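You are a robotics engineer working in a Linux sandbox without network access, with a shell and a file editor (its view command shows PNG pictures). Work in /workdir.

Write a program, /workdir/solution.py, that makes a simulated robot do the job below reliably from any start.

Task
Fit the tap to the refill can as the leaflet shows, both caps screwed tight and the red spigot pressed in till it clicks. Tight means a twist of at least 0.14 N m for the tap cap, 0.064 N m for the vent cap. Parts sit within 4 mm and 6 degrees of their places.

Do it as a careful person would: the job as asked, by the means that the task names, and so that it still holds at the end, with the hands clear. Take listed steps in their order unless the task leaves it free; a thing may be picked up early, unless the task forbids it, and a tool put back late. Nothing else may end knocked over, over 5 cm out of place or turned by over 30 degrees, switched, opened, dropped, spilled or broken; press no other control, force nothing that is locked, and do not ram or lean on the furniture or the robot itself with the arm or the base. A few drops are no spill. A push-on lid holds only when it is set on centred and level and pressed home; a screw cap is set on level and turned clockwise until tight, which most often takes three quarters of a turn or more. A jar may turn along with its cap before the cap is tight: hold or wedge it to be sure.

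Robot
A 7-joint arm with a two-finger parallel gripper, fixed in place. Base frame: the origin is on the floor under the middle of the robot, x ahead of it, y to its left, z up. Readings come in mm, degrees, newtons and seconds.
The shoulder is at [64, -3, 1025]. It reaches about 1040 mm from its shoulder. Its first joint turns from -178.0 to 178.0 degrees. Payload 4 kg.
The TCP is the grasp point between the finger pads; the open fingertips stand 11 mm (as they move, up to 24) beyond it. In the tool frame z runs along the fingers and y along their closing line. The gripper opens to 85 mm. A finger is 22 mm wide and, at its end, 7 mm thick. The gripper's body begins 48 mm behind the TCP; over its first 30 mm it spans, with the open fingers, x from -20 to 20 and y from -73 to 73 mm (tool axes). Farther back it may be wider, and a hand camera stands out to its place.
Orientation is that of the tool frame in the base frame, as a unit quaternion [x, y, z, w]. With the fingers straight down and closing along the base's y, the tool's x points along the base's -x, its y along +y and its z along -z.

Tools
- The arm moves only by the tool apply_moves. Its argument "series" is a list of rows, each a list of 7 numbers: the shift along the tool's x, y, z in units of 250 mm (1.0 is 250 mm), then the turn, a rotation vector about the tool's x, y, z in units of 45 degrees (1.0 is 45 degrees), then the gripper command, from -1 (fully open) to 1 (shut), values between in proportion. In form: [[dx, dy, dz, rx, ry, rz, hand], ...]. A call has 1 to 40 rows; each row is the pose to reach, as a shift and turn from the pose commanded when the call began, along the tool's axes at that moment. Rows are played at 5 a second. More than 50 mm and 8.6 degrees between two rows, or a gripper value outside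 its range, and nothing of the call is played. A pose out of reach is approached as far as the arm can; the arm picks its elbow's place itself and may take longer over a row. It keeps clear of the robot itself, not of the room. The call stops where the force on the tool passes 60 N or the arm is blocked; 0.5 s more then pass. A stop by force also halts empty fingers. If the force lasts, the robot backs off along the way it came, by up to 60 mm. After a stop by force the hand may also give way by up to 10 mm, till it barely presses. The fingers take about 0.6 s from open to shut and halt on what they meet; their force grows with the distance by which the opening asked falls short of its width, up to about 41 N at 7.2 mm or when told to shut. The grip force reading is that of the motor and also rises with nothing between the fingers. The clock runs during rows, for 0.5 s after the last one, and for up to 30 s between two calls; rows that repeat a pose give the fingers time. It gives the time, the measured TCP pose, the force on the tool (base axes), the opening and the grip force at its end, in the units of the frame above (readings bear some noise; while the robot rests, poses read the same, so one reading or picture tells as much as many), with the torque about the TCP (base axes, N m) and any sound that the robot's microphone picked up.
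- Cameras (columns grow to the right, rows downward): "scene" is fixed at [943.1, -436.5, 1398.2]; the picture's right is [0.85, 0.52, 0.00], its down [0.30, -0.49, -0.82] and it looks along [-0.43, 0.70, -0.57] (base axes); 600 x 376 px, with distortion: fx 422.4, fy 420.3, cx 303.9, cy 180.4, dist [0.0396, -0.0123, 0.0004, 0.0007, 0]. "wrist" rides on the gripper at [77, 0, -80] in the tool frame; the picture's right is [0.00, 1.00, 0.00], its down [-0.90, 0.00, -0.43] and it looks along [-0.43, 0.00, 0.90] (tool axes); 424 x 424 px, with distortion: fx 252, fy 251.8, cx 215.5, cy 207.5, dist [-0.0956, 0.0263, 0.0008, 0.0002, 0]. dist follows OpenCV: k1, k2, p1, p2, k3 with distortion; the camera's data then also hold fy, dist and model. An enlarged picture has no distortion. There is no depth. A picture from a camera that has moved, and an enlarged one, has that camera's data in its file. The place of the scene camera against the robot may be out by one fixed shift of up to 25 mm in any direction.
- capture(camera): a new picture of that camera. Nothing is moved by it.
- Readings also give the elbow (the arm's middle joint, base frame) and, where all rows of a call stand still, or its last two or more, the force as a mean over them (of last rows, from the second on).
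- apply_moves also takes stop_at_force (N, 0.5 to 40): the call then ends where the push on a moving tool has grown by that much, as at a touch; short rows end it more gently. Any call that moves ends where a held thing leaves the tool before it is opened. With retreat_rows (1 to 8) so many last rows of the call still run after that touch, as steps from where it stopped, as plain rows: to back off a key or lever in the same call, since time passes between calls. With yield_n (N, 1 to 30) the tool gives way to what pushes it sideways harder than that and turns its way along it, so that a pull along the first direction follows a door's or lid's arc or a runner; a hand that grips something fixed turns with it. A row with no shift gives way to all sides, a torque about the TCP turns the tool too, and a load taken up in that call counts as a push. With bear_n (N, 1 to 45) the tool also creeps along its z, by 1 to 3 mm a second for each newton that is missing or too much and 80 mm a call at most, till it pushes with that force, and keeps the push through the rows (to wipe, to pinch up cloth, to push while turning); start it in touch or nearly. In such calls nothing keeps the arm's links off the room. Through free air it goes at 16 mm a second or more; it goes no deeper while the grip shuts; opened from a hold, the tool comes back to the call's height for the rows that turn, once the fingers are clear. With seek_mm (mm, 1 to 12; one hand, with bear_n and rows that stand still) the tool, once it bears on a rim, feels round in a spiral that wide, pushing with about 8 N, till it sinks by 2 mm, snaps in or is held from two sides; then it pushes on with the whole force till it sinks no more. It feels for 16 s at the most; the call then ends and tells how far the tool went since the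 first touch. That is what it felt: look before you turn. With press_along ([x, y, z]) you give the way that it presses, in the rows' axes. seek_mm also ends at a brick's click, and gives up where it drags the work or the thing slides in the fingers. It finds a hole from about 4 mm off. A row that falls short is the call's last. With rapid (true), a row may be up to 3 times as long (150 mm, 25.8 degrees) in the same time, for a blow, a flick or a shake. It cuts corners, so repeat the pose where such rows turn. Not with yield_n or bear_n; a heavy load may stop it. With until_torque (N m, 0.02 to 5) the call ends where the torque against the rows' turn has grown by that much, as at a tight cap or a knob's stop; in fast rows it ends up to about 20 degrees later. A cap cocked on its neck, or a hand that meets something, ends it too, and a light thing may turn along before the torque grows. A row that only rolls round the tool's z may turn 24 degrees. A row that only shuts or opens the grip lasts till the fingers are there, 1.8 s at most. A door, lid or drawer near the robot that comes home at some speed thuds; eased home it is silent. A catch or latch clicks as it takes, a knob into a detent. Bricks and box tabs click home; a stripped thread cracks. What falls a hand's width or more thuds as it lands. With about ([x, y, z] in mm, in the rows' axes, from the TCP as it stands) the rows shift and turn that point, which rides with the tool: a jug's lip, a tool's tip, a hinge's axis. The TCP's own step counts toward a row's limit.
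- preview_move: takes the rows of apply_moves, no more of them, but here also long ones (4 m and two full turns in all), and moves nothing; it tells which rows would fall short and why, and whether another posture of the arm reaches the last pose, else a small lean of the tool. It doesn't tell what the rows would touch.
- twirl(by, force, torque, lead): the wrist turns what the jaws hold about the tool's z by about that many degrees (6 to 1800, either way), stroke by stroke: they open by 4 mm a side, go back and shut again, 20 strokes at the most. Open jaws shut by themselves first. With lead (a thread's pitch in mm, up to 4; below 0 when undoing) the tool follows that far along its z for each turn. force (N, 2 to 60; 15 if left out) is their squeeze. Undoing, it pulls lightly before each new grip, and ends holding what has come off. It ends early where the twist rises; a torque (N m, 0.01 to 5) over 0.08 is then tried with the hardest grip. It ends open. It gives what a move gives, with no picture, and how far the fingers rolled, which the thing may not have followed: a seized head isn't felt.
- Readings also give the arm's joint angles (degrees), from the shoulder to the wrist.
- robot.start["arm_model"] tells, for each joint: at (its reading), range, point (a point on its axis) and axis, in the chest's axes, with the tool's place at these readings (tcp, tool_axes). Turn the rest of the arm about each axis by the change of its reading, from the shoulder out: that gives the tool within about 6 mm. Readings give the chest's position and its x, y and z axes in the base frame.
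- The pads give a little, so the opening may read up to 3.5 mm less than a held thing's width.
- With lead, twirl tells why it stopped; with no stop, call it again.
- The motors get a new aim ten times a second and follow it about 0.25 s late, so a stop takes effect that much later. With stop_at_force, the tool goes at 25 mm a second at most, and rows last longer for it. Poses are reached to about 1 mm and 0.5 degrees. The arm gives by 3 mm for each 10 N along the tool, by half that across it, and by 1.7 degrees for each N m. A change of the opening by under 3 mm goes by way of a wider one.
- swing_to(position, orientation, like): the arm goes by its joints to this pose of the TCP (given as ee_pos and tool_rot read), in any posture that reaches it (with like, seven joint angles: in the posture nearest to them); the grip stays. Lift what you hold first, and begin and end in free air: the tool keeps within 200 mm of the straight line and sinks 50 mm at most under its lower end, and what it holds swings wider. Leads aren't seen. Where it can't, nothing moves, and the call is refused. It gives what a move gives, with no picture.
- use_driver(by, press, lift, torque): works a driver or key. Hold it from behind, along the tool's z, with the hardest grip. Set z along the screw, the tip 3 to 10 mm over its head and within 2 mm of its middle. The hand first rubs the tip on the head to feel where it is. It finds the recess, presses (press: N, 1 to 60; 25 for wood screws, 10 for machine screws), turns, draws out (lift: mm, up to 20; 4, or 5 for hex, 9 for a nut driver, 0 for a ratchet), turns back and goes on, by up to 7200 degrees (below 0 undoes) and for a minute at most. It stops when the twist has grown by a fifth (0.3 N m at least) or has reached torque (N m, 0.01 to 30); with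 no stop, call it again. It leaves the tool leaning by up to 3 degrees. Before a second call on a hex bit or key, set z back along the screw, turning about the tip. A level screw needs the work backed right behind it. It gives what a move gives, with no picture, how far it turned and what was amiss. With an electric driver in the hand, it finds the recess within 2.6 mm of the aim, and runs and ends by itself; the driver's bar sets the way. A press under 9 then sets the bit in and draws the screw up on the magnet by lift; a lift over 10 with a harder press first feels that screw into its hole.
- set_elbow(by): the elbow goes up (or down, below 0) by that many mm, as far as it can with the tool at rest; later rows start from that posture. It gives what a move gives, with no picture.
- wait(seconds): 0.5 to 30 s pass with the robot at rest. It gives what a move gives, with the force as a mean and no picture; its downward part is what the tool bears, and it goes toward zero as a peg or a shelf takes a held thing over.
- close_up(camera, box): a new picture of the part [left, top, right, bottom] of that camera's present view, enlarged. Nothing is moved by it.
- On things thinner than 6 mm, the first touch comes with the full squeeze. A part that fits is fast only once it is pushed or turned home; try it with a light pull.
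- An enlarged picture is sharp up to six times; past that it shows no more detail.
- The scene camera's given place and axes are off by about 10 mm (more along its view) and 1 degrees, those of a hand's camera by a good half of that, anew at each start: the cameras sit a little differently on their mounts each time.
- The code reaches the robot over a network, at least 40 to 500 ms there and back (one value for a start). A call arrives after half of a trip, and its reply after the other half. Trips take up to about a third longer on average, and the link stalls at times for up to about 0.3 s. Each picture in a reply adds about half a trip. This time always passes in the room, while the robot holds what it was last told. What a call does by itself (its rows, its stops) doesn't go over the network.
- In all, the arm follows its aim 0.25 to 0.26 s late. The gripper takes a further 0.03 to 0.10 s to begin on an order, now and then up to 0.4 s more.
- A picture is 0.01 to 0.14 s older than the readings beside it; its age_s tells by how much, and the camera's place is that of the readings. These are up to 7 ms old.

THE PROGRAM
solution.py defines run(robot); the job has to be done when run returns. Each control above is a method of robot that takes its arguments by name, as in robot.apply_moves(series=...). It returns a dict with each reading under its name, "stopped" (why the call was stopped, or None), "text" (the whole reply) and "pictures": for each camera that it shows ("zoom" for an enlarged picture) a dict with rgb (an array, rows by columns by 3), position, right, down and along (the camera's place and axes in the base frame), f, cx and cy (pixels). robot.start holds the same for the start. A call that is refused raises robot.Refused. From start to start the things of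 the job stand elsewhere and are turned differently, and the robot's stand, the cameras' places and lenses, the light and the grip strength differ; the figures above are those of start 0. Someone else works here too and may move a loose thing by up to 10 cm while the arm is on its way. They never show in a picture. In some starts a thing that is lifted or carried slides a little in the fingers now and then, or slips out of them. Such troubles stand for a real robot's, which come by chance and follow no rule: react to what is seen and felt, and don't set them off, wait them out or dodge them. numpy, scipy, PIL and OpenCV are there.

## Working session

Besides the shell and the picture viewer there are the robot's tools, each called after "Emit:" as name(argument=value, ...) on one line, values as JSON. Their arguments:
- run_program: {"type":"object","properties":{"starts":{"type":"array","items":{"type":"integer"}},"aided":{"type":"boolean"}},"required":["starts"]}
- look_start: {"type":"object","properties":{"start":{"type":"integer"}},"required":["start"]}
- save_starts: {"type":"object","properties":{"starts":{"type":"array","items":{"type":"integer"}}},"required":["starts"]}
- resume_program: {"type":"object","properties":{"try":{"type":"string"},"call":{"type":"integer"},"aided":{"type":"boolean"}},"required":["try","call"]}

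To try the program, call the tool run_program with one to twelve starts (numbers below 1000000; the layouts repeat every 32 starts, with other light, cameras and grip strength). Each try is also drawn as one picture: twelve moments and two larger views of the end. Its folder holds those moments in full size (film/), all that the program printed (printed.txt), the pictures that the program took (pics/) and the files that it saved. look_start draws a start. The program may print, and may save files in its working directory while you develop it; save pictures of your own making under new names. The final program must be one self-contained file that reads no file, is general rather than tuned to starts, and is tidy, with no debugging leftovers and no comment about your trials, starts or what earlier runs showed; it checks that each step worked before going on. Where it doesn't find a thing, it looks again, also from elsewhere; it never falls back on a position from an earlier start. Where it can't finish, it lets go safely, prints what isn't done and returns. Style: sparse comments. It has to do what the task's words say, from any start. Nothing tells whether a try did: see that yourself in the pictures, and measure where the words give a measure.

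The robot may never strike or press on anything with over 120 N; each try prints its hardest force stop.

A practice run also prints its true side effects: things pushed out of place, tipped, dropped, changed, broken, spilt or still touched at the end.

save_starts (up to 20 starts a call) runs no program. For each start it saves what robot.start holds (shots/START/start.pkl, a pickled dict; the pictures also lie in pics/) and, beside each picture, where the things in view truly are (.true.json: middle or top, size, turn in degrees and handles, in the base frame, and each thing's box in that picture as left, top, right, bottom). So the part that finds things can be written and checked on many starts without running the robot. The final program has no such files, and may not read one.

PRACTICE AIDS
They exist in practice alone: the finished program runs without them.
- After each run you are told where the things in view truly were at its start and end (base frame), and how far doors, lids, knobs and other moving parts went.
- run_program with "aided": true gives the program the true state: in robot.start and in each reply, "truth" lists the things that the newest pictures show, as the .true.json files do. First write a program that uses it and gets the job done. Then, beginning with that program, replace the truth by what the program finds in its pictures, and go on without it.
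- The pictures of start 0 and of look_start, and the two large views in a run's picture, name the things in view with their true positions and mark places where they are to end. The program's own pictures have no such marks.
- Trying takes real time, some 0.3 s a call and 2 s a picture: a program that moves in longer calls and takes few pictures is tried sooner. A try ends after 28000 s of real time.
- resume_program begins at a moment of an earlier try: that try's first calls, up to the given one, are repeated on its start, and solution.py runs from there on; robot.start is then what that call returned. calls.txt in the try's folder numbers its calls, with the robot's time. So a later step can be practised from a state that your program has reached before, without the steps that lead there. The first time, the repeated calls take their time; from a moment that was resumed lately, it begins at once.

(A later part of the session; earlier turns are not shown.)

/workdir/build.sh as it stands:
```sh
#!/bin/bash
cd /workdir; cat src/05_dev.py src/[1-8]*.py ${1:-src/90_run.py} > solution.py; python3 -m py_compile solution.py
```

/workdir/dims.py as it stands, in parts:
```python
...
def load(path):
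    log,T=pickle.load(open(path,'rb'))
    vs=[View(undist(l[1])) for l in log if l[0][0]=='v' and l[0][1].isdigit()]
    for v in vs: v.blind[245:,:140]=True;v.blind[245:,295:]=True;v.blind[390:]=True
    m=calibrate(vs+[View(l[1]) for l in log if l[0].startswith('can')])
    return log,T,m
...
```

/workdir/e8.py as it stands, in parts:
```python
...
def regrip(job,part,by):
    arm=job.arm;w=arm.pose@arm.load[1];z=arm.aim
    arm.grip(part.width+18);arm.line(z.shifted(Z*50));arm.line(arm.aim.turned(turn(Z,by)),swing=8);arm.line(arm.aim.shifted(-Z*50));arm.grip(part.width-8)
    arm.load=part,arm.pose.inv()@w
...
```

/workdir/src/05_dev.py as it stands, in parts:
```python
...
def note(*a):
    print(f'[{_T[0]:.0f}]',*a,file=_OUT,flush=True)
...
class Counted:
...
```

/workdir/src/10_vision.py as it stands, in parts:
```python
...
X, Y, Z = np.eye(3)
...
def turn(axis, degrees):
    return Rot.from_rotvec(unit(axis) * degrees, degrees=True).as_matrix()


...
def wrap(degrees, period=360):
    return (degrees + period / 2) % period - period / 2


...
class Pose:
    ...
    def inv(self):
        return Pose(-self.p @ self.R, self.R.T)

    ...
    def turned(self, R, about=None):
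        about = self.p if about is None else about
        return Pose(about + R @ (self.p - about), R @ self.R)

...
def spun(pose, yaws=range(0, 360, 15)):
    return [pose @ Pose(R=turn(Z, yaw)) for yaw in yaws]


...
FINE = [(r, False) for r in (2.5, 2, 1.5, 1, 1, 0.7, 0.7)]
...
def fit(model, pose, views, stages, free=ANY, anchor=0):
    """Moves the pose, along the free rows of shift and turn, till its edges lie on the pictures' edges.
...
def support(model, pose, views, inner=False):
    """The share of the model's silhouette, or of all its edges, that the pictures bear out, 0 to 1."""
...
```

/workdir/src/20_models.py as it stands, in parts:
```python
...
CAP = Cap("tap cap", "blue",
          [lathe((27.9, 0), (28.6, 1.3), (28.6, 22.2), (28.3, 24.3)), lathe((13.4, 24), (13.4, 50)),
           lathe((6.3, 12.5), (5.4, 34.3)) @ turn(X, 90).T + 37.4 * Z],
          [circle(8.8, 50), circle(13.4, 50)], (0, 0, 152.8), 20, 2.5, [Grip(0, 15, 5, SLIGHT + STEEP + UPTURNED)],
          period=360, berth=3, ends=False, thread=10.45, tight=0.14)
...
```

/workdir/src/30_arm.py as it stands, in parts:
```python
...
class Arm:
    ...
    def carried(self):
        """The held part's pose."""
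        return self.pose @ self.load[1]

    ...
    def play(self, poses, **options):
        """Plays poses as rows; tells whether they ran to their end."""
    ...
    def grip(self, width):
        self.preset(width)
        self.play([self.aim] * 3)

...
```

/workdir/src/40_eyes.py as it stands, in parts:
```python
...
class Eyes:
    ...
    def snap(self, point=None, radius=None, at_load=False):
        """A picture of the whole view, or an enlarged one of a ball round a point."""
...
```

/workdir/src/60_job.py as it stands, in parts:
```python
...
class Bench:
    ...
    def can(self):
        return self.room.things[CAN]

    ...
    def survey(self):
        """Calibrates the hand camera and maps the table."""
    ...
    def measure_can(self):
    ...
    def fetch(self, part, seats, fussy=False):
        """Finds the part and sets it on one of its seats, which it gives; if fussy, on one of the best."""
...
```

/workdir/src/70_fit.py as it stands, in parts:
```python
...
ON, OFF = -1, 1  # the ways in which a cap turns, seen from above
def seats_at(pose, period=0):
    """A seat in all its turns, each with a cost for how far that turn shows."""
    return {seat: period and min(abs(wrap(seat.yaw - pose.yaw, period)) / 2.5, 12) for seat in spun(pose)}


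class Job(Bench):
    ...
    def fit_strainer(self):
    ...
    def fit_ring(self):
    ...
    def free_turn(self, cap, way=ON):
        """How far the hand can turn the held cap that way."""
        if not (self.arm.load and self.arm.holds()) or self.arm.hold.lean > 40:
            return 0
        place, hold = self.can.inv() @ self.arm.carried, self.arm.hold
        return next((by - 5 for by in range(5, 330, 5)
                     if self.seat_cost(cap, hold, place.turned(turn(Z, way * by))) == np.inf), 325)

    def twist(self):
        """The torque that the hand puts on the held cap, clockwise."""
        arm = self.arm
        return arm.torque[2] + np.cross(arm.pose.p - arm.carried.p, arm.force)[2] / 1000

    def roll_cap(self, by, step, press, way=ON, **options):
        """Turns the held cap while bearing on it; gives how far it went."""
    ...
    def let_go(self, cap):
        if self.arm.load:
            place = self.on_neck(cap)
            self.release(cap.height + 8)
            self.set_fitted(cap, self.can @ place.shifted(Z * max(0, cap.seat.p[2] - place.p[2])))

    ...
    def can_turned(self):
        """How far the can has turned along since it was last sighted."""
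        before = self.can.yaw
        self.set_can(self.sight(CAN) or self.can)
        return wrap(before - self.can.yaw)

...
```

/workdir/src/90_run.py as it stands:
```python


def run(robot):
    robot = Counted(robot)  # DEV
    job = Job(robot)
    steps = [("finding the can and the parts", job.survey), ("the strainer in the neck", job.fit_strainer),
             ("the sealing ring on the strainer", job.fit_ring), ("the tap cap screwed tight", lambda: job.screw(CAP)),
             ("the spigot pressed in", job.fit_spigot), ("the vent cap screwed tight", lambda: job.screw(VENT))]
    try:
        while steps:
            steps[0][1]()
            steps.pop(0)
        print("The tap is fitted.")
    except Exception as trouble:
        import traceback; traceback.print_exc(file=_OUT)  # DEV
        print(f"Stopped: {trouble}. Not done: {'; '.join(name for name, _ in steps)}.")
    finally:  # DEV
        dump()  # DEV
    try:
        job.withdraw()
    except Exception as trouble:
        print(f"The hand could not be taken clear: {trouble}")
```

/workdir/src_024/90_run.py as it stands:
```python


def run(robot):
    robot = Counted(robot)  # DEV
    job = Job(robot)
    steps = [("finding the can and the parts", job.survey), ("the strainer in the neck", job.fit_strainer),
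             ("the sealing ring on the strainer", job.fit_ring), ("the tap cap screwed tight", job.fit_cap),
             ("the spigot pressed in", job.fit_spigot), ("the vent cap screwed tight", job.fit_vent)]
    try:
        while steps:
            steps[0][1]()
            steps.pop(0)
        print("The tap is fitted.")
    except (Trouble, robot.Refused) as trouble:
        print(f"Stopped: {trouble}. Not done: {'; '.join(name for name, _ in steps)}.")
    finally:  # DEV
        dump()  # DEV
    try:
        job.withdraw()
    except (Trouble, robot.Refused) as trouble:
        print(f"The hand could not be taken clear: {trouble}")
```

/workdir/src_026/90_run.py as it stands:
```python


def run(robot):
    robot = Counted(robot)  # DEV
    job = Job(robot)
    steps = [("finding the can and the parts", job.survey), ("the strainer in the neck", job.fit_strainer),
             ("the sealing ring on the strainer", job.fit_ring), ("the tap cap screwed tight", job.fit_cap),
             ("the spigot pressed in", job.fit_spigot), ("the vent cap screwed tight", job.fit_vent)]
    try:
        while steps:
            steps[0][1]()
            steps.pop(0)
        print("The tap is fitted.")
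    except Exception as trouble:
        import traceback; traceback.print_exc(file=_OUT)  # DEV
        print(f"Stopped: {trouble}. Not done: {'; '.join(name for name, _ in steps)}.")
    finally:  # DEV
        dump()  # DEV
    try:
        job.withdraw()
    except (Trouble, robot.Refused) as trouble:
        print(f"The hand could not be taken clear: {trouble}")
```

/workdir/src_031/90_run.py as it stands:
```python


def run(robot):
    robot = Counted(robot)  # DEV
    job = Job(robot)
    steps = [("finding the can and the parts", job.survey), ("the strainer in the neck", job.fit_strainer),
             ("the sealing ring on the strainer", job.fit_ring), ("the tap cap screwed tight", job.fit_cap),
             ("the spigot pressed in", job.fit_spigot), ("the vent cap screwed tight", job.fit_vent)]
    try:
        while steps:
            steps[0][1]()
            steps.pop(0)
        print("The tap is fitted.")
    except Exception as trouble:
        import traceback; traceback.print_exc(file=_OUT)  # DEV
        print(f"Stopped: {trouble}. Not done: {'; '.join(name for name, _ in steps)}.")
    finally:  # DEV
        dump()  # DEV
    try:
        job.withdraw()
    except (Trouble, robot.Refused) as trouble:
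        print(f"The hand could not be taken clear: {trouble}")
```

```bash
cd /workdir; head -1 runs/014_start9/trace.txt | cut -c1-100; head -1 runs/046_start18/trace.txt | cut -c1-100; head -1 runs/045_start96/trace.txt | cut -c1-100;head -1 runs/045_start97/trace.txt | cut -c1-100; python3 t55.py 2>/dev/null | tail -30 | cut -c1-150; grep -n "def turned" -A6 src/10_vision.py
```

```text
0.0 __init__<__init__<run p [140.4, 349.0, 1136.2] yaw -0.0 lean 0.0 F [-0.2, -0.2, -0.3] T [0.03, -
0.0 __init__<__init__<run p [210.6, 311.8, 1113.1] yaw -0.0 lean 0.0 F [0.5, 0.1, -0.1] T [0.01, 0.0
0.0 __init__<__init__<run p [204.2, 316.1, 1098.2] yaw -0.0 lean 0.0 F [-0.8, -0.3, 0.5] T [-0.05, -
0.0 __init__<__init__<run p [298.1, 350.0, 1080.3] yaw -0.0 lean 0.0 F [-0.1, 0.8, -0.3] T [-0.02, 0
752 037_start111 F 30.0 lean 28 zend 152.75 low 0.34 -0.06 -0.21 tilt 0.5  rg [('1.12', '0.9')] [('929.8', '0.1'), ('929.8', '-0.77')] R0 75 161.79
752 037_start136 F 34.6 lean 14 zend 152.33 low -0.19 0.52 -0.97 tilt 1.1  rg [('0.26', '0.8')] [('929.1', '1.3'), ('929.1', '0.21')] R0 60 161.3
752 038_start129 F 37.0 lean 81 zend 152.73 low -0.2 0.09 -0.17 tilt 0.2  rg [('-0.29', '-0.2')] [('920.2', '1.3'), ('920.2', '0.49')] R0 295 158.19
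752 038_start133 F 33.8 lean 21 zend 152.83 low -0.25 -0.28 -0.37 tilt 0.4  rg [('0.21', '0.2')] [('929.0', '0.7'), ('929.0', '0.53')] R0 75 161.79
752 038_start139 F 42.8 lean 21 zend 152.8 low 0.02 0.22 -0.06 tilt 0.4  rg [('-0.35', '-0.1')] [('929.9', '0.1'), ('929.9', '0.0')] R0 15 162.89
752 039_start129 F 22.6 lean 0 zend 152.65 low -0.44 -0.31 -0.57 tilt 0.2  rg [('-0.04', '0.9')] [('927.5', '1.3'), ('927.6', '0.4')] R0 95 161.48
752 039_start133 F 33.4 lean 7 zend 152.86 low -0.17 0.32 -0.6 tilt 0.1  rg [('-0.17', '0.3')] [('928.4', '-0.2'), ('928.4', '-0.24')] R0 80 161.54
752 039_start139 F 42.4 lean 21 zend 152.79 low -0.18 -0.07 0.3 tilt 0.1  rg [('-0.44', '0.1')] [('931.0', '-0.5'), ('931.0', '-0.06')] R0 10 163.25
752 040_start16 F 34.9 lean 0 zend 152.11 low -0.1 -0.13 -0.14 tilt 0.3  rg [('0.03', '-1.0')] [('927.2', '-0.6'), ('927.2', '0.0')] R0 155 161.
752 040_start20 F 30.9 lean 0 zend 152.45 low 1.13 -0.45 -1.23 tilt 0.7  rg [('1.13', '0.2')] [('929.1', '2.2'), ('929.1', '2.79')] R0 85 160.82
752 043_start58 F 32.5 lean 0 zend 152.58 low 0.19 0.26 -1.25 tilt 0.8  rg [('0.11', '-0.8')] [('928.2', '0.7'), ('928.2', '0.16')] R0 245 158.7
753 034_start110 F 28.9 lean 7 zend 152.97 low -0.25 -0.6 -0.47 tilt 0.2  rg [('-0.', '1.0')] [('928.6', '0.7'), ('928.6', '0.21')] R0 295 158.51
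753 034_start98 F 25.1 lean 54 zend 152.84 low 0.06 -0.33 -0.43 tilt 0.1  rg [('-0.06', '0.5')] [('926.8', '0.9'), ('926.8', '0.38')] R0 235 159.61
753 036_start101 F 41.6 lean 21 zend 152.71 low 0.44 -0.15 -0.44 tilt 0.2  rg [('0.13', '-0.3')] [('929.4', '0.1'), ('929.4', '-0.24')] R0 70 161.94
754 037_start134 F 29.3 lean 7 zend 152.98 low 0.16 1.34 2.05 tilt 0.0  rg [('-0.55', '0.7')] [('931.5', '-0.3'), ('931.5', '0.11')] R0 65 161.7
755 043_start57 F 23.5 lean 0 zend 152.53 low 0.2 0.81 -0.22 tilt 0.9  rg [('0.31', '-4.1')] [('928.3', '0.2'), ('928.4', '0.03')] R0 140 160.82
756 039_start130 F 28.6 lean 0 zend 152.41 low 0.25 0.25 7.86 tilt 1.2 seek rg [('-0.34', '0.4')] [('945.6', '-0.4'), ('935.8', '1.0')] R0 185 159.
756 039_start131 F 24.0 lean 0 zend 152.34 low 0.17 -0.14 -0.96 tilt 0.2  rg [('0.38', '-5.8')] [('927.5', '-0.1'), ('927.6', '-0.13')] R0 225 159.79
760 036_start107 F 30.2 lean 21 zend 152.12 low -0.39 -0.24 -0.31 tilt 0.1  rg [('0.3', '-8.1')] [('928.9', '0.8'), ('928.9', '0.09')] R0 35 162.27
765 045_start54 F 17.0 lean 0 zend 153.04 low 0.27 -0.15 -1.11 tilt 0.1  rg [('0.31', '-1.1')] [('927.7', '0.4'), ('927.7', '-0.1')] R0 175 160.1
765 045_start97 F 24.1 lean 0 zend 152.53 low -0.18 0.15 -0.83 tilt 0.5  rg [('0.15', '1.7')] [('926.6', '0.8'), ('926.6', '0.28')] R0 80 161.47
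766 033_start64 F 32.9 lean 14 zend 152.34 low -0.93 -1.73 3.47 tilt 0.7 seek rg [('0.72', '1.8')] [('947.6', '-0.3'), ('934.0', '0.0')] R0 20 162.78
766 034_start96 F 17.9 lean 14 zend 152.4 low 0.87 0.58 -0.36 tilt 0.0  rg [('-0.43', '4.4')] [('929.8', '2.7'), ('929.8', '3.22')] R0 145 160.61
766 045_start106 F 19.0 lean 21 zend 152.41 low 0.12 0.64 -1.2 tilt 0.3  rg [('-0.38', '0.1')] [('927.3', '0.2'), ('927.3', '0.23')] R0 270 159.08
768 037_start135 F 27.2 lean 45 zend 152.29 low -0.07 -0.15 -0.21 tilt 0.1  rg [('2.22', '8.2')] [('929.6', '0.6'), ('929.6', '0.58')] R0 44 162.23
768 040_start18 F 35.6 lean 0 zend 152.71 low 0.01 -0.16 -0.62 tilt 0.8  rg [('0.24', '-0.5')] [('926.7', '0.0'), ('926.8', '0.06')] R0 115 161.24
769 034_start103 F 34.8 lean 28 zend 152.02 low -0.23 0.05 -0.26 tilt 1.0  rg [('0.03', '0.1')] [('930.6', '0.7'), ('930.6', '0.41')] R0 125 161.19
769 038_start132 F 26.6 lean 81 zend 152.15 low 0.5 0.31 0.42 tilt 0.1  rg [('-1.21', '0.5')] [('924.2', '0.3'), ('924.2', '-0.01')] R0 290 158.64
769 046_start18 F 26.0 lean 0 zend 152.47 low -0.17 0.02 -0.64 tilt 0.2  rg [('-0.86', '-15.7')] [('946.0', '-0.5'), ('928.3', '0.6')] R0 85 161.96
788 032_start64 F 29.3 lean 0 zend 152.18 low 0.05 0.48 -0.81 tilt 0.9  rg [('-0.39', '-13.6')] [('927.3', '1.0'), ('927.3', '-0.28')] R0 95 161.2
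70:    def turned(self, R, about=None):
71-        about = self.p if about is None else about
72-        return Pose(about + R @ (self.p - about), R @ self.R)
73-
74-    @property
75-    def axis(self):
76-        return self.R[:, 2]
```

```bash
cd /workdir; cat > e24.py <<'EOF'

def cyaw(job): return (job.can.inv()@job.arm.carried).yaw
def sync(job):
    arm=job.arm
    v=job.eyes.snap(arm.carried(CAP.middle),CAP.radius+14,at_load=True)
    seen=max((fit(CAP,s,[v],[(4,False),(3,False)]+FINE) for s in spun(arm.carried,(0,10,-10))),key=lambda p:support(CAP,p,[v],inner=True))
    slip=wrap(seen.yaw-arm.carried.yaw); c=job.can_turned()
    arm.load=CAP,arm.pose.inv()@arm.carried.turned(turn(Z,slip))
    return 'slip %.1f can %.1f'%(slip,c)
def roll(job,by,step,press,way=ON,**options):
    arm=job.arm; n=max(1,int(np.ceil(by/step)))
    for first in range(0,n,38):
        axis=(arm.aim@arm.load[1]).p
        steps=np.arange(1,min(n-first,38)+1)*by/n
        poses=[arm.aim.turned(turn(Z,way*a),axis) for a in steps]
        if press:
            poses.append(poses[-1]); options.update(bear_n=abs(press),press_along=(-np.sign(press)*Z@arm.aim.R).tolist())
        if not arm.play(poses,**options): return False
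    return True
def back(job):
    out=[]
    for k in range(4):
        roll(job,4,2,3,OFF); out.append('%.2f'%job.twist())
    return ' '.join(out)
def home(job):
    by=wrap(62-cyaw(job))
    if by>3: roll(job,by,8,3,OFF)
def trial(job,press,step,limit=0.3,**o):
    arm=job.arm
    roll(job,0.5,0.2,press)
    y0=cyaw(job)
    roll(job,min(job.free_turn(CAP),y0+60),step,press,until_torque=limit,**o)
    st=bool(arm.stopped);T=job.twist();F=arm.force.copy();s=sync(job);y=cyaw(job)
    note('TRIAL press',press,'step',step,o,'from %.0f to %.1f'%(y0,y),'stop',st,'T %.2f'%T,F,s,'| back',back(job),'w',arm.width)
    home(job)
def fine(job,press,until,limit=0.55):
    arm=job.arm;out=[]
    roll(job,cyaw(job)-44,4,press)
    for k in range(60):
        if job.free_turn(CAP)<5 or cyaw(job)<until: break
        roll(job,2.5,2.5,press); out.append('%d:%.2f'%(round(cyaw(job)),job.twist()))
        if job.twist()>limit or len(out)>3 and min(float(o.split(':')[1]) for o in out[-3:])>0.33: break
    note('FINE press',press,' '.join(out),sync(job),'end %.1f'%cyaw(job),'| back',back(job))
    home(job)

def run(robot):
    robot = Counted(robot)
    job = Job(robot);arm=job.arm
    try:
        job.survey()
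        if abs(robot.start['ee_pos'][0]-140.4)>0.5: job.fit_strainer();job.fit_ring()
        cap=CAP
        seats = seats_at(cap.seat @ Pose(Z * cap.thread, turn(Z, cap.turn)), cap.period)
        job.measure_can();job.fetch(cap,seats,fussy=True)
        arm.grip(0)
        y0=cyaw(job);note('SET',round(y0,1));turned=0
        while turned<680:
            if job.free_turn(cap)<10: assert job.regrip(cap)
            turned+=job.roll_cap(min(job.free_turn(cap),684-turned),6,8,until_torque=0.25)
            if arm.stopped: note('EARLY',turned);break
        assert job.regrip(cap)
        note('FREE',job.free_turn(cap),cyaw(job))
        trial(job,12,4);trial(job,1,4);trial(job,-2,4);trial(job,12,4);trial(job,-4,4)
        trial(job,3,20,0.4);trial(job,12,4)
        assert job.regrip(cap)
        trial(job,3,4,yield_n=1);trial(job,12,4)
        fine(job,-2,-50,0.4)
        fine(job,12,-50)
    except Exception:
        import traceback; traceback.print_exc(file=_OUT)
    job.let_go(CAP)
EOF
./build.sh e24.py
```

```text
(no output)
```

Emit:
run_program(starts=[9,18,96,97])

```text
start 9: the program ran to its end; ended at 406 s after 243 calls; force stops 0; side effects: none; picture: runs/047_start9/film.png
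truly, at the start (base frame, mm): refill can middle [392.0, 498.0, 823.0], turned -32.0 degrees; strainer cup middle [712.0, 146.0, 761.0], turned 73.0 degrees; sealing ring middle [532.0, 238.0, 764.0], turned -45.0 degrees; tap cap middle [529.0, 389.0, 765.0], turned -64.0 degrees; tap spigot middle [636.0, 334.0, 771.0], turned 4.0 degrees; vent cap middle [493.0, 186.0, 748.0], turned -129.0 degrees
truly, at the end (base frame, mm): refill can middle [369.0, 477.0, 823.0], turned -63.0 degrees; strainer cup middle [712.0, 146.0, 761.0], turned 73.0 degrees; sealing ring middle [532.0, 238.0, 764.0], turned -45.0 degrees; tap cap middle [338.0, 531.0, 918.0], turned -16.0 degrees; tap spigot middle [636.0, 334.0, 771.0], turned 4.0 degrees; vent cap middle [493.0, 186.0, 748.0], turned -129.0 degrees; soap paste tub middle [126.0, 805.0, 750.0], turned -45.0 degrees; sample flask middle [63.0, 736.0, 750.0], turned -48.0 degrees; tap leaflet middle [724.0, 453.0, 873.0], turned -48.0 degrees; soap bar middle [-4.0, 675.0, 751.0], turned -41.0 degrees

start 18: the program ran to its end; ended at 656 s after 360 calls; force stops 0; side effects: none; picture: runs/047_start18/film.png
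truly, at the start (base frame, mm): refill can middle [300.0, 508.0, 823.0], turned -97.0 degrees; strainer cup middle [613.0, 64.0, 761.0], turned 116.0 degrees; sealing ring middle [469.0, 205.0, 764.0], turned -49.0 degrees; tap cap middle [374.0, 341.0, 765.0], turned 93.0 degrees; tap spigot middle [563.0, 309.0, 771.0], turned 165.0 degrees; vent cap middle [709.0, 156.0, 748.0], turned -90.0 degrees
truly, at the end (base frame, mm): refill can middle [275.0, 513.0, 823.0], turned -122.0 degrees; tap cap middle [306.0, 566.0, 919.0], turned -63.0 degrees; tap spigot middle [563.0, 309.0, 771.0], turned 165.0 degrees; vent cap middle [709.0, 156.0, 748.0], turned -90.0 degrees; soap paste tub middle [91.0, 769.0, 750.0], turned -45.0 degrees; soap bar middle [-39.0, 640.0, 751.0], turned -41.0 degrees

start 96: the program ran to its end; ended at 681 s after 396 calls; force stops 0; side effects: none; picture: runs/047_start96/film.png
truly, at the start (base frame, mm): refill can middle [499.0, 398.0, 823.0], turned -178.0 degrees; strainer cup middle [645.0, 232.0, 761.0], turned 80.0 degrees; sealing ring middle [663.0, 31.0, 764.0], turned -49.0 degrees; tap cap middle [661.0, -78.0, 767.0], turned 17.0 degrees; tap spigot middle [551.0, 185.0, 761.0], turned -62.0 degrees; vent cap middle [741.0, -23.0, 758.0], turned -158.0 degrees; soap bar middle [103.0, 499.0, 751.0], turned -41.0 degrees; sample flask middle [169.0, 559.0, 750.0], turned -48.0 degrees
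truly, at the end (base frame, mm): refill can middle [549.0, 466.0, 823.0], turned 104.0 degrees; tap cap middle [563.0, 406.0, 919.0], turned -139.0 degrees; tap spigot middle [551.0, 185.0, 761.0], turned -62.0 degrees; vent cap middle [741.0, -23.0, 758.0], turned -158.0 degrees; tap leaflet middle [879.0, 222.0, 873.0], turned -43.0 degrees

start 97: the program ran to its end; ended at 567 s after 370 calls; force stops 0; side effects: none; picture: runs/047_start97/film.png
truly, at the start (base frame, mm): refill can middle [482.0, 478.0, 823.0], turned 58.0 degrees; strainer cup middle [604.0, 383.0, 761.0], turned 1.0 degrees; sealing ring middle [667.0, 171.0, 764.0], turned -45.0 degrees; tap cap middle [574.0, 287.0, 765.0], turned -122.0 degrees; tap spigot middle [774.0, 122.0, 771.0], turned -16.0 degrees; vent cap middle [493.0, 306.0, 748.0], turned 108.0 degrees
truly, at the end (base frame, mm): refill can middle [508.0, 403.0, 823.0], turned -19.0 degrees; tap cap middle [450.0, 425.0, 920.0], turned 103.0 degrees; tap spigot middle [774.0, 122.0, 771.0], turned -16.0 degrees; vent cap middle [493.0, 306.0, 748.0], turned 108.0 degrees; tap parts board middle [740.0, 184.0, 758.0], turned -45.0 degrees
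```

```bash
cd /workdir; for s in 9 18 96 97; do echo == $s; grep -E "SET|FINE|TRIAL|FREE|EARLY|Error|examine" runs/047_start$s/notes.txt | cut -c1-700; done
```

```text
== 9
[164] SET 32.2
[271] FREE 270 67.90369224067169
[281] TRIAL press 12 step 4 {} from 68 to 33.8 stop True T 0.01 [0.5 0.2 0.1] slip 0.2 can 0.4 | back -0.26 -0.23 -0.22 -0.14 w 55.5
[292] TRIAL press 1 step 4 {} from 62 to 33.6 stop True T -0.08 [0.4 0.4 0.3] slip 0.7 can -0.0 | back -0.23 -0.21 -0.20 -0.18 w 55.5
[303] TRIAL press -2 step 4 {} from 62 to 34.4 stop True T -0.20 [0.8 0.3 0.1] slip -0.5 can 2.5 | back -0.26 -0.22 -0.20 -0.09 w 55.5
[314] TRIAL press 12 step 4 {} from 62 to 46.4 stop True T -0.13 [1.3 1.1 0.8] slip 10.5 can 2.3 | back -0.23 -0.21 -0.20 -0.12 w 55.5
[324] TRIAL press -4 step 4 {} from 62 to 35.5 stop True T -0.24 [ 0.1 -0.8 -0.3] slip -10.1 can 1.9 | back -0.26 -0.18 -0.18 -0.15 w 55.5
[334] TRIAL press 3 step 20 {} from 62 to 45.8 stop True T -0.29 [ 0.1 -0.2  0.6] slip 11.8 can 12.6 | back -0.25 -0.25 -0.19 -0.16 w 55.5
[343] TRIAL press 12 step 4 {} from 62 to 33.7 stop True T -0.04 [ 0.3 -0.5  0.6] slip -11.2 can 0.2 | back -0.24 -0.20 -0.19 -0.13 w 55.5
[370] TRIAL press 3 step 4 {'yield_n': 1} from 61 to 34.4 stop True T -0.12 [-0.7  0.5  0.4] slip 1.4 can 0.5 | back -0.24 -0.20 -0.20 -0.13 w 55.7
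[381] TRIAL press 12 step 4 {} from 62 to 46.7 stop True T -0.17 [0.  1.1 0. ] slip 11.5 can 1.6 | back -0.25 -0.20 -0.16 -0.12 w 55.7
[390] FINE press -2 42:0.30 40:0.46 slip -11.8 can 6.2 end 34.1 | back -0.24 -0.22 -0.15 -0.12
[403] FINE press 12 42:0.22 40:0.24 37:0.25 35:0.56 slip 11.3 can -1.1 end 45.1 | back -0.24 -0.24 -0.19 -0.20
== 18
[119] examine strainer [ -0.57   0.12 130.7 ] tilt 0.1 yaw 2.2 1.0 0.95
[179] examine sealing ring [ -0.38   0.85 168.89] tilt 0.5 yaw 134.0 1.0 0.96
[264] SET 31.8
[381] FREE 290 64.1222051919497
[395] TRIAL press 12 step 4 {} from 64 to -26.2 stop True T -0.15 [-0.6 -0.6  1.1] slip 0.2 can 0.1 | back -0.09 -0.18 -0.04 -0.01 w 57.0
[411] TRIAL press 1 step 4 {} from 61 to -26.2 stop True T -0.16 [-1.2 -0.4  1. ] slip 0.3 can -0.0 | back -0.08 -0.03 -0.03 -0.05 w 57.0
[428] TRIAL press -2 step 4 {} from 62 to -24.1 stop True T -0.14 [-0.3 -1.9 -0.6] slip -0.3 can 0.0 | back -0.10 -0.07 -0.02 0.03 w 57.0
[444] TRIAL press 12 step 4 {} from 62 to -26.2 stop True T -0.09 [-1.  -0.2  4.6] slip 0.1 can 0.1 | back -0.08 -0.12 -0.06 0.01 w 57.0
[461] TRIAL press -4 step 4 {} from 62 to -25.1 stop True T -0.11 [-0.3  0.2  0.1] slip 0.1 can 3.7 | back -0.14 -0.07 -0.02 -0.03 w 57.4
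[475] TRIAL press 3 step 20 {} from 62 to -26.8 stop True T -0.14 [ 2.1 -1.9  1.3] slip 0.1 can 4.6 | back -0.13 -0.07 -0.07 0.02 w 57.4
[491] TRIAL press 12 step 4 {} from 62 to -25.5 stop True T -0.12 [ 0.7 -1.   1.9] slip -0.2 can -0.4 | back -0.14 -0.08 -0.03 0.00 w 57.3
[526] TRIAL press 3 step 4 {'yield_n': 1} from 61 to -26.9 stop True T -0.15 [-0.8 -0.1  1.7] slip -2.0 can 0.1 | back -0.06 -0.09 -0.03 -0.02 w 55.2
[543] TRIAL press 12 step 4 {} from 62 to -26.3 stop True T -0.16 [ 0.6  0.9 -0.1] slip -0.5 can -0.0 | back -0.06 -0.07 -0.04 -0.05 w 54.7
[599] FINE press -2 41:-0.03 39:0.02 36:0.03 34:-0.01 31:0.00 29:-0.01 27:0.02 24:0.02 21:0.01 19:-0.01 17:-0.04 14:-0.04 11:-0.02 9:-0.04 6:0.01 4:0.03 1:0.03 -1:0.00 -4:0.05 -6:-0.00 -9:0.02 -11:-0.02 -14:-0.00 -16:0.07 -18:0.19 -21:0.24 -23:0.20 -26:0.23 -28:0.13 -31:0.20 -33:0.19 -36:0.21 -38:0.26 -41:0.30 -43:0.19 -46:0.24 -48:0.27 -51:0.20 slip -2.1 can 19.7 end -33.2 | back -0.27 -0.10 -0.07 -0.07
[650] FINE press 12 42:-0.02 39:0.02 37:-0.01 34:0.03 32:-0.04 29:0.00 27:0.05 24:-0.03 22:-0.01 19:0.02 17:-0.05 14:-0.01 12:-0.04 9:-0.04 7:0.01 4:0.03 2:0.01 -1:0.03 -3:0.04 -6:-0.03 -8:0.05 -11:0.02 -13:0.00 -16:0.00 -18:0.15 -20:0.13 -23:0.18 -25:0.15 -28:0.20 -30:0.22 -32:0.29 -35:0.53 -37:0.68 slip -0.1 can 0.1 end -37.1 | back -0.24 -0.30 -0.24 -0.06
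== 96
[108] examine strainer [ -0.11  -0.56 131.19] tilt 0.1 yaw 0.1 1.0 0.97
[166] examine sealing ring [ -1.01  -1.51 168.85] tilt 0.6 yaw 153.0 1.0 0.96
[248] SET 32.4
[366] FREE 295 66.04371221029426
[378] TRIAL press 12 step 4 {} from 66 to 4.0 stop True T -0.31 [-0.6  1.6 -0.2] slip -0.4 can -0.1 | back -0.10 0.02 0.01 -0.05 w 54.1
[391] TRIAL press 1 step 4 {} from 62 to 6.4 stop True T -0.17 [ 3.6  1.6 -0.1] slip 0.1 can 2.7 | back 0.03 0.01 0.02 0.04 w 54.1
[404] TRIAL press -2 step 4 {} from 61 to 4.2 stop True T -0.19 [-1.8  0.8  0.9] slip 0.1 can 0.6 | back 0.01 0.04 0.02 -0.02 w 54.1
[417] TRIAL press 12 step 4 {} from 62 to 3.7 stop True T -0.24 [ 2.   2.1 -0.2] slip -0.0 can 1.6 | back -0.05 0.03 -0.03 0.04 w 54.1
[436] TRIAL press -4 step 4 {} from 62 to -59.5 stop False T 0.17 [-0.6 -0.2 -2.2] slip 0.7 can 0.0 | back -0.37 -0.07 -0.07 0.02 w 54.5
[451] TRIAL press 3 step 20 {} from 62 to -58.2 stop True T -0.25 [-1.5 -0.6  2.8] slip -0.4 can 0.0 | back 0.04 0.01 0.05 0.06 w 54.0
[469] TRIAL press 12 step 4 {} from 61 to -58.3 stop True T -0.11 [-3.2  0.7  0.8] slip 0.0 can 0.0 | back 0.05 -0.06 -0.01 0.04 w 54.0
[523] examine tap cap [ -0.21  -0.09 153.91] tilt 0.1 yaw 86.7 0.85 0.86
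[554] TRIAL press 3 step 4 {'yield_n': 1} from 87 to -40.3 stop True T -0.02 [0.3 0.5 0.8] slip -9.4 can 1.3 | back -0.33 0.11 0.04 -0.04 w 54.4
[570] TRIAL press 12 step 4 {} from 62 to -39.0 stop True T -0.30 [0.7 1.  0.5] slip -3.6 can 0.0 | back 0.09 -0.02 0.01 -0.03 w 54.0
[623] FINE press -2 42:0.01 39:-0.03 36:0.03 34:0.05 32:0.01 29:-0.05 26:0.02 24:-0.02 21:0.04 19:0.04 16:-0.02 14:0.05 12:0.01 9:0.05 7:0.01 4:0.01 1:-0.05 -1:-0.04 -3:-0.01 -6:-0.08 -9:0.04 -11:0.03 -13:-0.02 -16:0.03 -19:0.02 -21:-0.03 -24:0.04 -26:-0.00 -29:-0.03 -31:-0.05 -33:0.05 -36:0.07 -38:0.23 -40:0.27 -43:0.28 -46:0.26 -48:0.12 -51:0.22 slip -1.0 can 10.5 end -41.2 | back -0.11 -0.03 -0.01 0.06
[673] FINE press 12 42:-0.01 39:0.03 37:-0.02 34:0.01 31:0.01 29:-0.01 27:0.00 24:0.02 22:0.00 19:-0.06 17:0.02 14:0.04 12:-0.01 9:0.02 7:-0.02 4:0.02 2:0.02 -1:0.06 -3:0.02 -6:-0.03 -8:-0.00 -11:-0.03 -13:0.04 -16:0.02 -18:0.04 -21:0.06 -24:0.01 -26:-0.00 -28:-0.00 -31:-0.03 -33:0.03 -36:0.08 -38:0.18 -40:0.38 -42:0.62 slip -10.8 can -0.7 end -53.9 | back -0.42 0.04 0.04 0.03
== 97
[103] examine strainer [  0.28   0.26 131.61] tilt 0.3 yaw 0.5 1.0 0.94
[155] examine sealing ring [  0.63   1.04 168.95] tilt 1.3 yaw 41.7 1.0 0.94
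[213] SET 33.5
[307] FREE 295 67.64240398998952
[318] TRIAL press 12 step 4 {} from 67 to 7.3 stop True T -0.15 [-0.3 -0.7  2.8] slip 6.4 can -0.5 | back -0.30 -0.21 -0.35 -0.01 w 54.4
[331] TRIAL press 1 step 4 {} from 62 to 16.3 stop True T -0.10 [ 1.   0.  -0.2] slip 7.0 can -1.1 | back -0.07 -0.03 -0.06 -0.05 w 54.4
[342] TRIAL press -2 step 4 {} from 62 to 15.0 stop True T -0.08 [ 0.8 -0.1 -0.3] slip -1.4 can 1.0 | back -0.12 -0.11 -0.07 -0.05 w 54.4
[354] TRIAL press 12 step 4 {} from 62 to 22.6 stop True T -0.29 [ 0.2 -1.  -0.8] slip -2.5 can 0.6 | back 0.00 -0.01 0.00 0.04 w 54.1
[366] TRIAL press -4 step 4 {} from 61 to 4.7 stop True T -0.03 [-2.2 -2.4  0.4] slip -7.9 can 1.9 | back -0.11 -0.07 0.04 -0.01 w 54.1
[377] TRIAL press 3 step 20 {} from 62 to 14.1 stop True T -0.05 [-0.3  0.1  2.6] slip 1.6 can 23.3 | back -0.18 0.04 -0.06 -0.05 w 53.8
[389] TRIAL press 12 step 4 {} from 61 to 16.7 stop True T -0.21 [-1.3  1.9  0.1] slip -0.2 can 0.8 | back -0.03 0.01 -0.02 -0.02 w 54.2
[421] examine tap cap [  0.11  -0.35 153.44] tilt 0.2 yaw 49.0 0.97 0.74
[448] TRIAL press 3 step 4 {'yield_n': 1} from 48 to 1.5 stop True T -0.20 [-0.6 -0.1  0.3] slip -2.6 can 1.2 | back -0.17 -0.06 -0.03 0.00 w 54.4
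[460] TRIAL press 12 step 4 {} from 62 to 2.5 stop True T -0.29 [ 0.5  1.5 -0.1] slip -2.3 can -0.4 | back -0.03 0.00 -0.04 0.03 w 54.4
[510] FINE press -2 42:0.03 39:-0.00 37:0.09 34:0.04 32:0.00 29:0.01 27:0.02 24:0.02 22:0.01 19:0.02 17:0.03 14:0.00 12:0.06 10:-0.01 7:-0.02 5:0.03 2:0.15 0:0.17 -3:0.04 -6:0.14 -8:0.21 -10:0.09 -13:-0.02 -15:0.13 -18:0.10 -20:0.07 -23:0.03 -25:0.04 -28:0.04 -30:0.02 -33:0.12 -35:0.30 -38:-0.16 -40:0.18 -43:0.31 -45:0.03 -48:0.10 -50:0.24 slip -10.9 can 0.0 end -61.1 | back -0.31 -0.04 0.03 0.02
[561] FINE press 12 42:0.02 39:0.03 37:0.02 34:-0.06 32:0.02 29:0.01 27:0.02 24:0.02 22:-0.04 19:0.02 17:-0.04 14:-0.07 12:0.01 9:0.04 7:-0.02 4:0.04 2:-0.05 -1:0.02 -3:0.02 -6:-0.05 -8:-0.03 -11:0.00 -13:0.06 -16:0.00 -18:0.02 -21:0.00 -23:0.03 -26:0.06 -28:-0.03 -31:-0.06 -33:0.03 -36:0.01 -38:0.03 -41:-0.05 -43:0.01 -46:0.02 -48:0.04 -51:0.03 slip 0.2 can 0.0 end -50.4 | back 0.00 -0.01 -0.03 0.03
```

```bash
cd /workdir; cat t55.py; python3 t55.py 2>/dev/null | cut -c1-75 | awk '{print $1,$2,$4,$6,$8}' | paste - - - | column -t; grep -E "lowered|rolled|regrip" runs/047_start9/notes.txt | head -12 | cut -c1-150
```

```text
import glob,re
rows=[]
for d in sorted(glob.glob('runs/0[234]*_start*')):
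    if int(d[5:8])<29: continue
    try: L=open(d+'/notes.txt').read().split('\n');T=open(d+'/trace.txt').read().split('\n')
    except: continue
    i0=[i for i,l in enumerate(L) if 'pick tap cap' in l]
    i1=[i for i,l in enumerate(L) if 'examine tap cap' in l]
    if not i0 or not i1: continue
    seg=L[i0[-1]:i1[-1]+1]
    R=[re.search(r'rolled (-?\d+) of (\d+) \[(.*?)\] yaw (-?\d+) T (\S+) \[(.*?)\] (\S+)',l) for l in seg];R=[r for r in R if r]
    if not R: continue
    y0=(int(R[0][4])+int(R[0][1])+180)%360-180
    g=[l for l in seg if 'gripped' in l][0].split()[3]
    lean=seg[0].split()[5]
    low=[l for l in seg if 'lowered' in l][-1];t=float(low[1:low.index(']')]);low=re.search(r'\[([^\]]*)\] (\S+) \[(.*?)\]',low[6:])
    ex=re.search(r'\[([^\]]*)\] tilt \S+ yaw (\S+)',seg[-1][6:])
    rg=[re.search(r'\[([^\]]*)\] (\S+)',l[6:]) for l in seg if 'regrip lean' in l]
    tl=[l for l in T if l and abs(float(l.split()[0])-t)<4.5 and ('lower' in l or 'grip<screw' in l)]
    zs=[(re.search(r' p \[(.*?)\]',l)[1].split(',')[2].strip(),re.search(r' F \[(.*?)\]',l)[1].split(',')[2].strip()) for l in tl]
    rows.append((round(720+y0-float(ex[2])),d[5:],'F',g,'lean',lean,'zend',ex[1].split()[2],'low',' '.join(low[1].split()),'tilt',low[2],'seek' if any('press 4' in l for l in seg) else '','rg',[(r[1].split()[2],r[2]) for r in rg[:1]],zs[-2:],'R0',R[0][1],R[0][3].split()[2]))
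for r in sorted(rows): print(*r)
[163]   lowered [ 0.23 -0.2   0.57] 0.1 [ 0.3 -0.6 -0.3] False
[167]   rolled 50 of 50 [  0.16   0.01 163.12] yaw -18 T 0.06 [-0.5 -1.5  7.4] 56.5 J [  27.1 -144.9] 
[184]   regrip lean 0 [0.  0.  0.6] -0.3 0.98 0.9
[201]   rolled 295 of 295 [  0.91   0.28 159.52] yaw 47 T 0.04 [ 0.7 -1.7  7.6] 54.0 J [  34.2 -140. ] 
[214]   regrip lean 0 [ 0.    0.   -0.96] 1.2 0.96 0.87
[230]   rolled 245 of 245 [  0.33   0.56 155.26] yaw 164 T 0.04 [-0.4 -2.   8.2] 55.9 J [  34.4 -139.1] 
[246]   regrip lean 0 [0.   0.   1.18] -1.8 0.99 0.87
[256]   rolled 94 of 94 [ -0.03   1.41 155.04] yaw 67 T 0.0 [0.6 1.  6.3] 55.3 J [-2.8 38.9] 
[264]   regrip lean 0 [ 0.    0.   -0.52] 0.7 1.0 0.87
[352]   regrip lean 0 [ 0.    0.   -0.03] -0.6 0.99 0.86bash: column: command not found
```

```bash
cd /workdir; awk '$1>271 && $1<295 || $1>392 && $1<405' runs/047_start9/trace.txt | cut -c1-150
```

```text
271.1 play<grip<regrip p [336.1, 532.8, 917.4] yaw -7.0 lean 0.3 F [1.27, 1.03, 0.18] T [0.0, 0.0, 0.01] w 55.5 33.5 q [54, 47, -19, 61, 15, 74, 102] 
272.6 play<roll<trial p [336.1, 532.9, 917.4] yaw -7.3 lean 0.2 F [1.3, -1.8, 12.0] T [-0.18, -0.01, 0.05] w 55.5 33.2 q [54, 47, -19, 61, 15, 74, 101
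275.9 play<roll<trial p [336.3, 533.5, 916.9] yaw -41.7 lean 0.1 F [0.5, 0.2, 0.1] T [0.02, 0.02, 0.01] w 55.5 33.1 q [57, 46, -12, 61, 9, 73, 70] sto
277.4 play<roll<back p [336.2, 533.5, 916.9] yaw -38.1 lean 0.1 F [-0.2, 0.2, 3.8] T [-0.05, 0.03, -0.26] w 55.5 33.6 q [57, 46, -13, 61, 10, 73, 74] 
278.6 play<roll<back p [336.2, 533.4, 917.0] yaw -34.0 lean 0.1 F [-0.7, 0.0, 3.6] T [-0.05, 0.01, -0.23] w 55.5 33.4 q [56, 46, -14, 61, 10, 73, 77] 
279.8 play<roll<back p [336.1, 533.3, 917.1] yaw -30.1 lean 0.1 F [0.4, -1.2, 3.7] T [-0.04, 0.03, -0.22] w 55.5 33.6 q [56, 47, -15, 61, 11, 74, 81] 
281.0 play<roll<back p [336.1, 533.3, 917.1] yaw -25.9 lean 0.1 F [-0.2, -1.0, 2.6] T [-0.01, 0.01, -0.14] w 55.5 33.4 q [56, 47, -16, 61, 12, 74, 84]
282.2 play<roll<home p [336.0, 533.1, 917.3] yaw -13.3 lean 0.1 F [0.0, -0.8, 3.1] T [0.01, 0.0, 0.0] w 55.5 32.8 q [54, 47, -19, 61, 14, 74, 96]  
283.6 play<roll<trial p [336.0, 533.1, 917.3] yaw -13.8 lean 0.1 F [1.0, -0.4, 1.5] T [0.05, -0.04, 0.0] w 55.5 33.3 q [54, 47, -18, 61, 14, 74, 95]  
286.9 play<roll<trial p [336.4, 533.8, 916.9] yaw -42.5 lean 0.1 F [0.4, 0.4, 0.3] T [0.01, 0.01, -0.08] w 55.5 33.1 q [57, 46, -12, 61, 9, 73, 69] st
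288.5 play<roll<back p [336.3, 533.7, 917.0] yaw -38.5 lean 0.1 F [-0.3, -0.6, 3.3] T [-0.03, 0.0, -0.23] w 55.5 33.2 q [56, 46, -13, 61, 10, 74, 73] 
289.6 play<roll<back p [336.3, 533.7, 917.0] yaw -34.6 lean 0.1 F [-0.2, -1.0, 3.6] T [-0.03, 0.03, -0.21] w 55.5 32.9 q [56, 47, -14, 61, 11, 74, 76]
290.9 play<roll<back p [336.2, 533.6, 917.1] yaw -30.3 lean 0.1 F [-1.2, -0.3, 3.5] T [0.0, 0.03, -0.2] w 55.5 33.6 q [56, 47, -15, 61, 12, 74, 80]  
292.0 play<roll<back p [336.2, 533.5, 917.1] yaw -26.2 lean 0.1 F [0.4, -0.6, 2.8] T [-0.07, 0.03, -0.18] w 55.5 33.3 q [55, 47, -16, 61, 12, 74, 84] 
293.2 play<roll<home p [336.1, 533.3, 917.3] yaw -13.7 lean 0.2 F [-1.0, -0.1, 4.0] T [-0.05, 0.03, -0.02] w 55.5 32.7 q [54, 47, -19, 61, 15, 74, 95]
294.7 play<roll<trial p [336.1, 533.3, 917.3] yaw -14.1 lean 0.1 F [0.2, 0.4, -7.3] T [0.03, -0.03, 0.06] w 55.5 33.6 q [54, 47, -19, 61, 15, 74, 94] 
393.4 play<roll<fine p [339.3, 534.4, 917.7] yaw -60.7 lean 0.2 F [-0.4, -3.2, 10.6] T [-0.15, 0.15, 0.23] w 55.4 32.6 q [56, 47, -14, 60, 10, 74, 51]
394.4 play<roll<fine p [339.3, 534.3, 917.7] yaw -62.9 lean 0.3 F [-0.5, -3.5, 10.5] T [-0.16, 0.13, 0.22] w 55.4 33.2 q [56, 47, -13, 60, 10, 74, 49]
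395.4 play<roll<fine p [339.3, 534.3, 917.6] yaw -65.3 lean 0.2 F [0.5, -2.9, 10.8] T [-0.19, 0.25, 0.24] w 55.4 32.8 q [56, 47, -13, 61, 10, 74, 47] 
396.5 play<roll<fine p [339.3, 534.2, 917.6] yaw -67.8 lean 0.4 F [-0.7, -2.6, 12.2] T [-0.21, 0.34, 0.25] w 55.4 32.2 q [56, 47, -12, 61, 9, 73, 44] 
397.5 play<roll<fine p [339.3, 534.5, 917.6] yaw -70.1 lean 0.4 F [-0.7, -3.2, 13.2] T [-0.15, 0.07, 0.56] w 55.4 32.7 q [57, 47, -12, 61, 9, 73, 42] 
399.1 play<roll<back p [339.3, 534.6, 917.7] yaw -67.2 lean 0.4 F [1.1, -1.1, 3.9] T [-0.01, -0.05, -0.24] w 55.4 32.1 q [56, 47, -13, 61, 9, 73, 45] 
400.3 play<roll<back p [339.3, 534.6, 917.7] yaw -63.2 lean 0.3 F [0.3, -1.1, 3.0] T [-0.01, -0.02, -0.24] w 55.4 32.4 q [56, 47, -14, 61, 10, 74, 48]
401.5 play<roll<back p [339.3, 534.6, 917.8] yaw -59.3 lean 0.3 F [0.5, -1.2, 3.1] T [0.0, 0.0, -0.19] w 55.4 32.3 q [56, 47, -14, 61, 11, 74, 52]  
402.7 play<roll<back p [339.4, 534.6, 917.9] yaw -55.2 lean 0.3 F [0.2, 0.2, 3.1] T [-0.05, 0.01, -0.2] w 55.4 32.7 q [55, 47, -15, 61, 11, 74, 56]  
404.1 play<grip<release p [338.8, 534.4, 916.3] yaw -54.7 lean 0.3 F [-0.08, 0.15, 0.56] T [-0.03, -0.01, 0.02] w 70.4 0.1 q [55, 47, -16, 61, 12, 74,
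```

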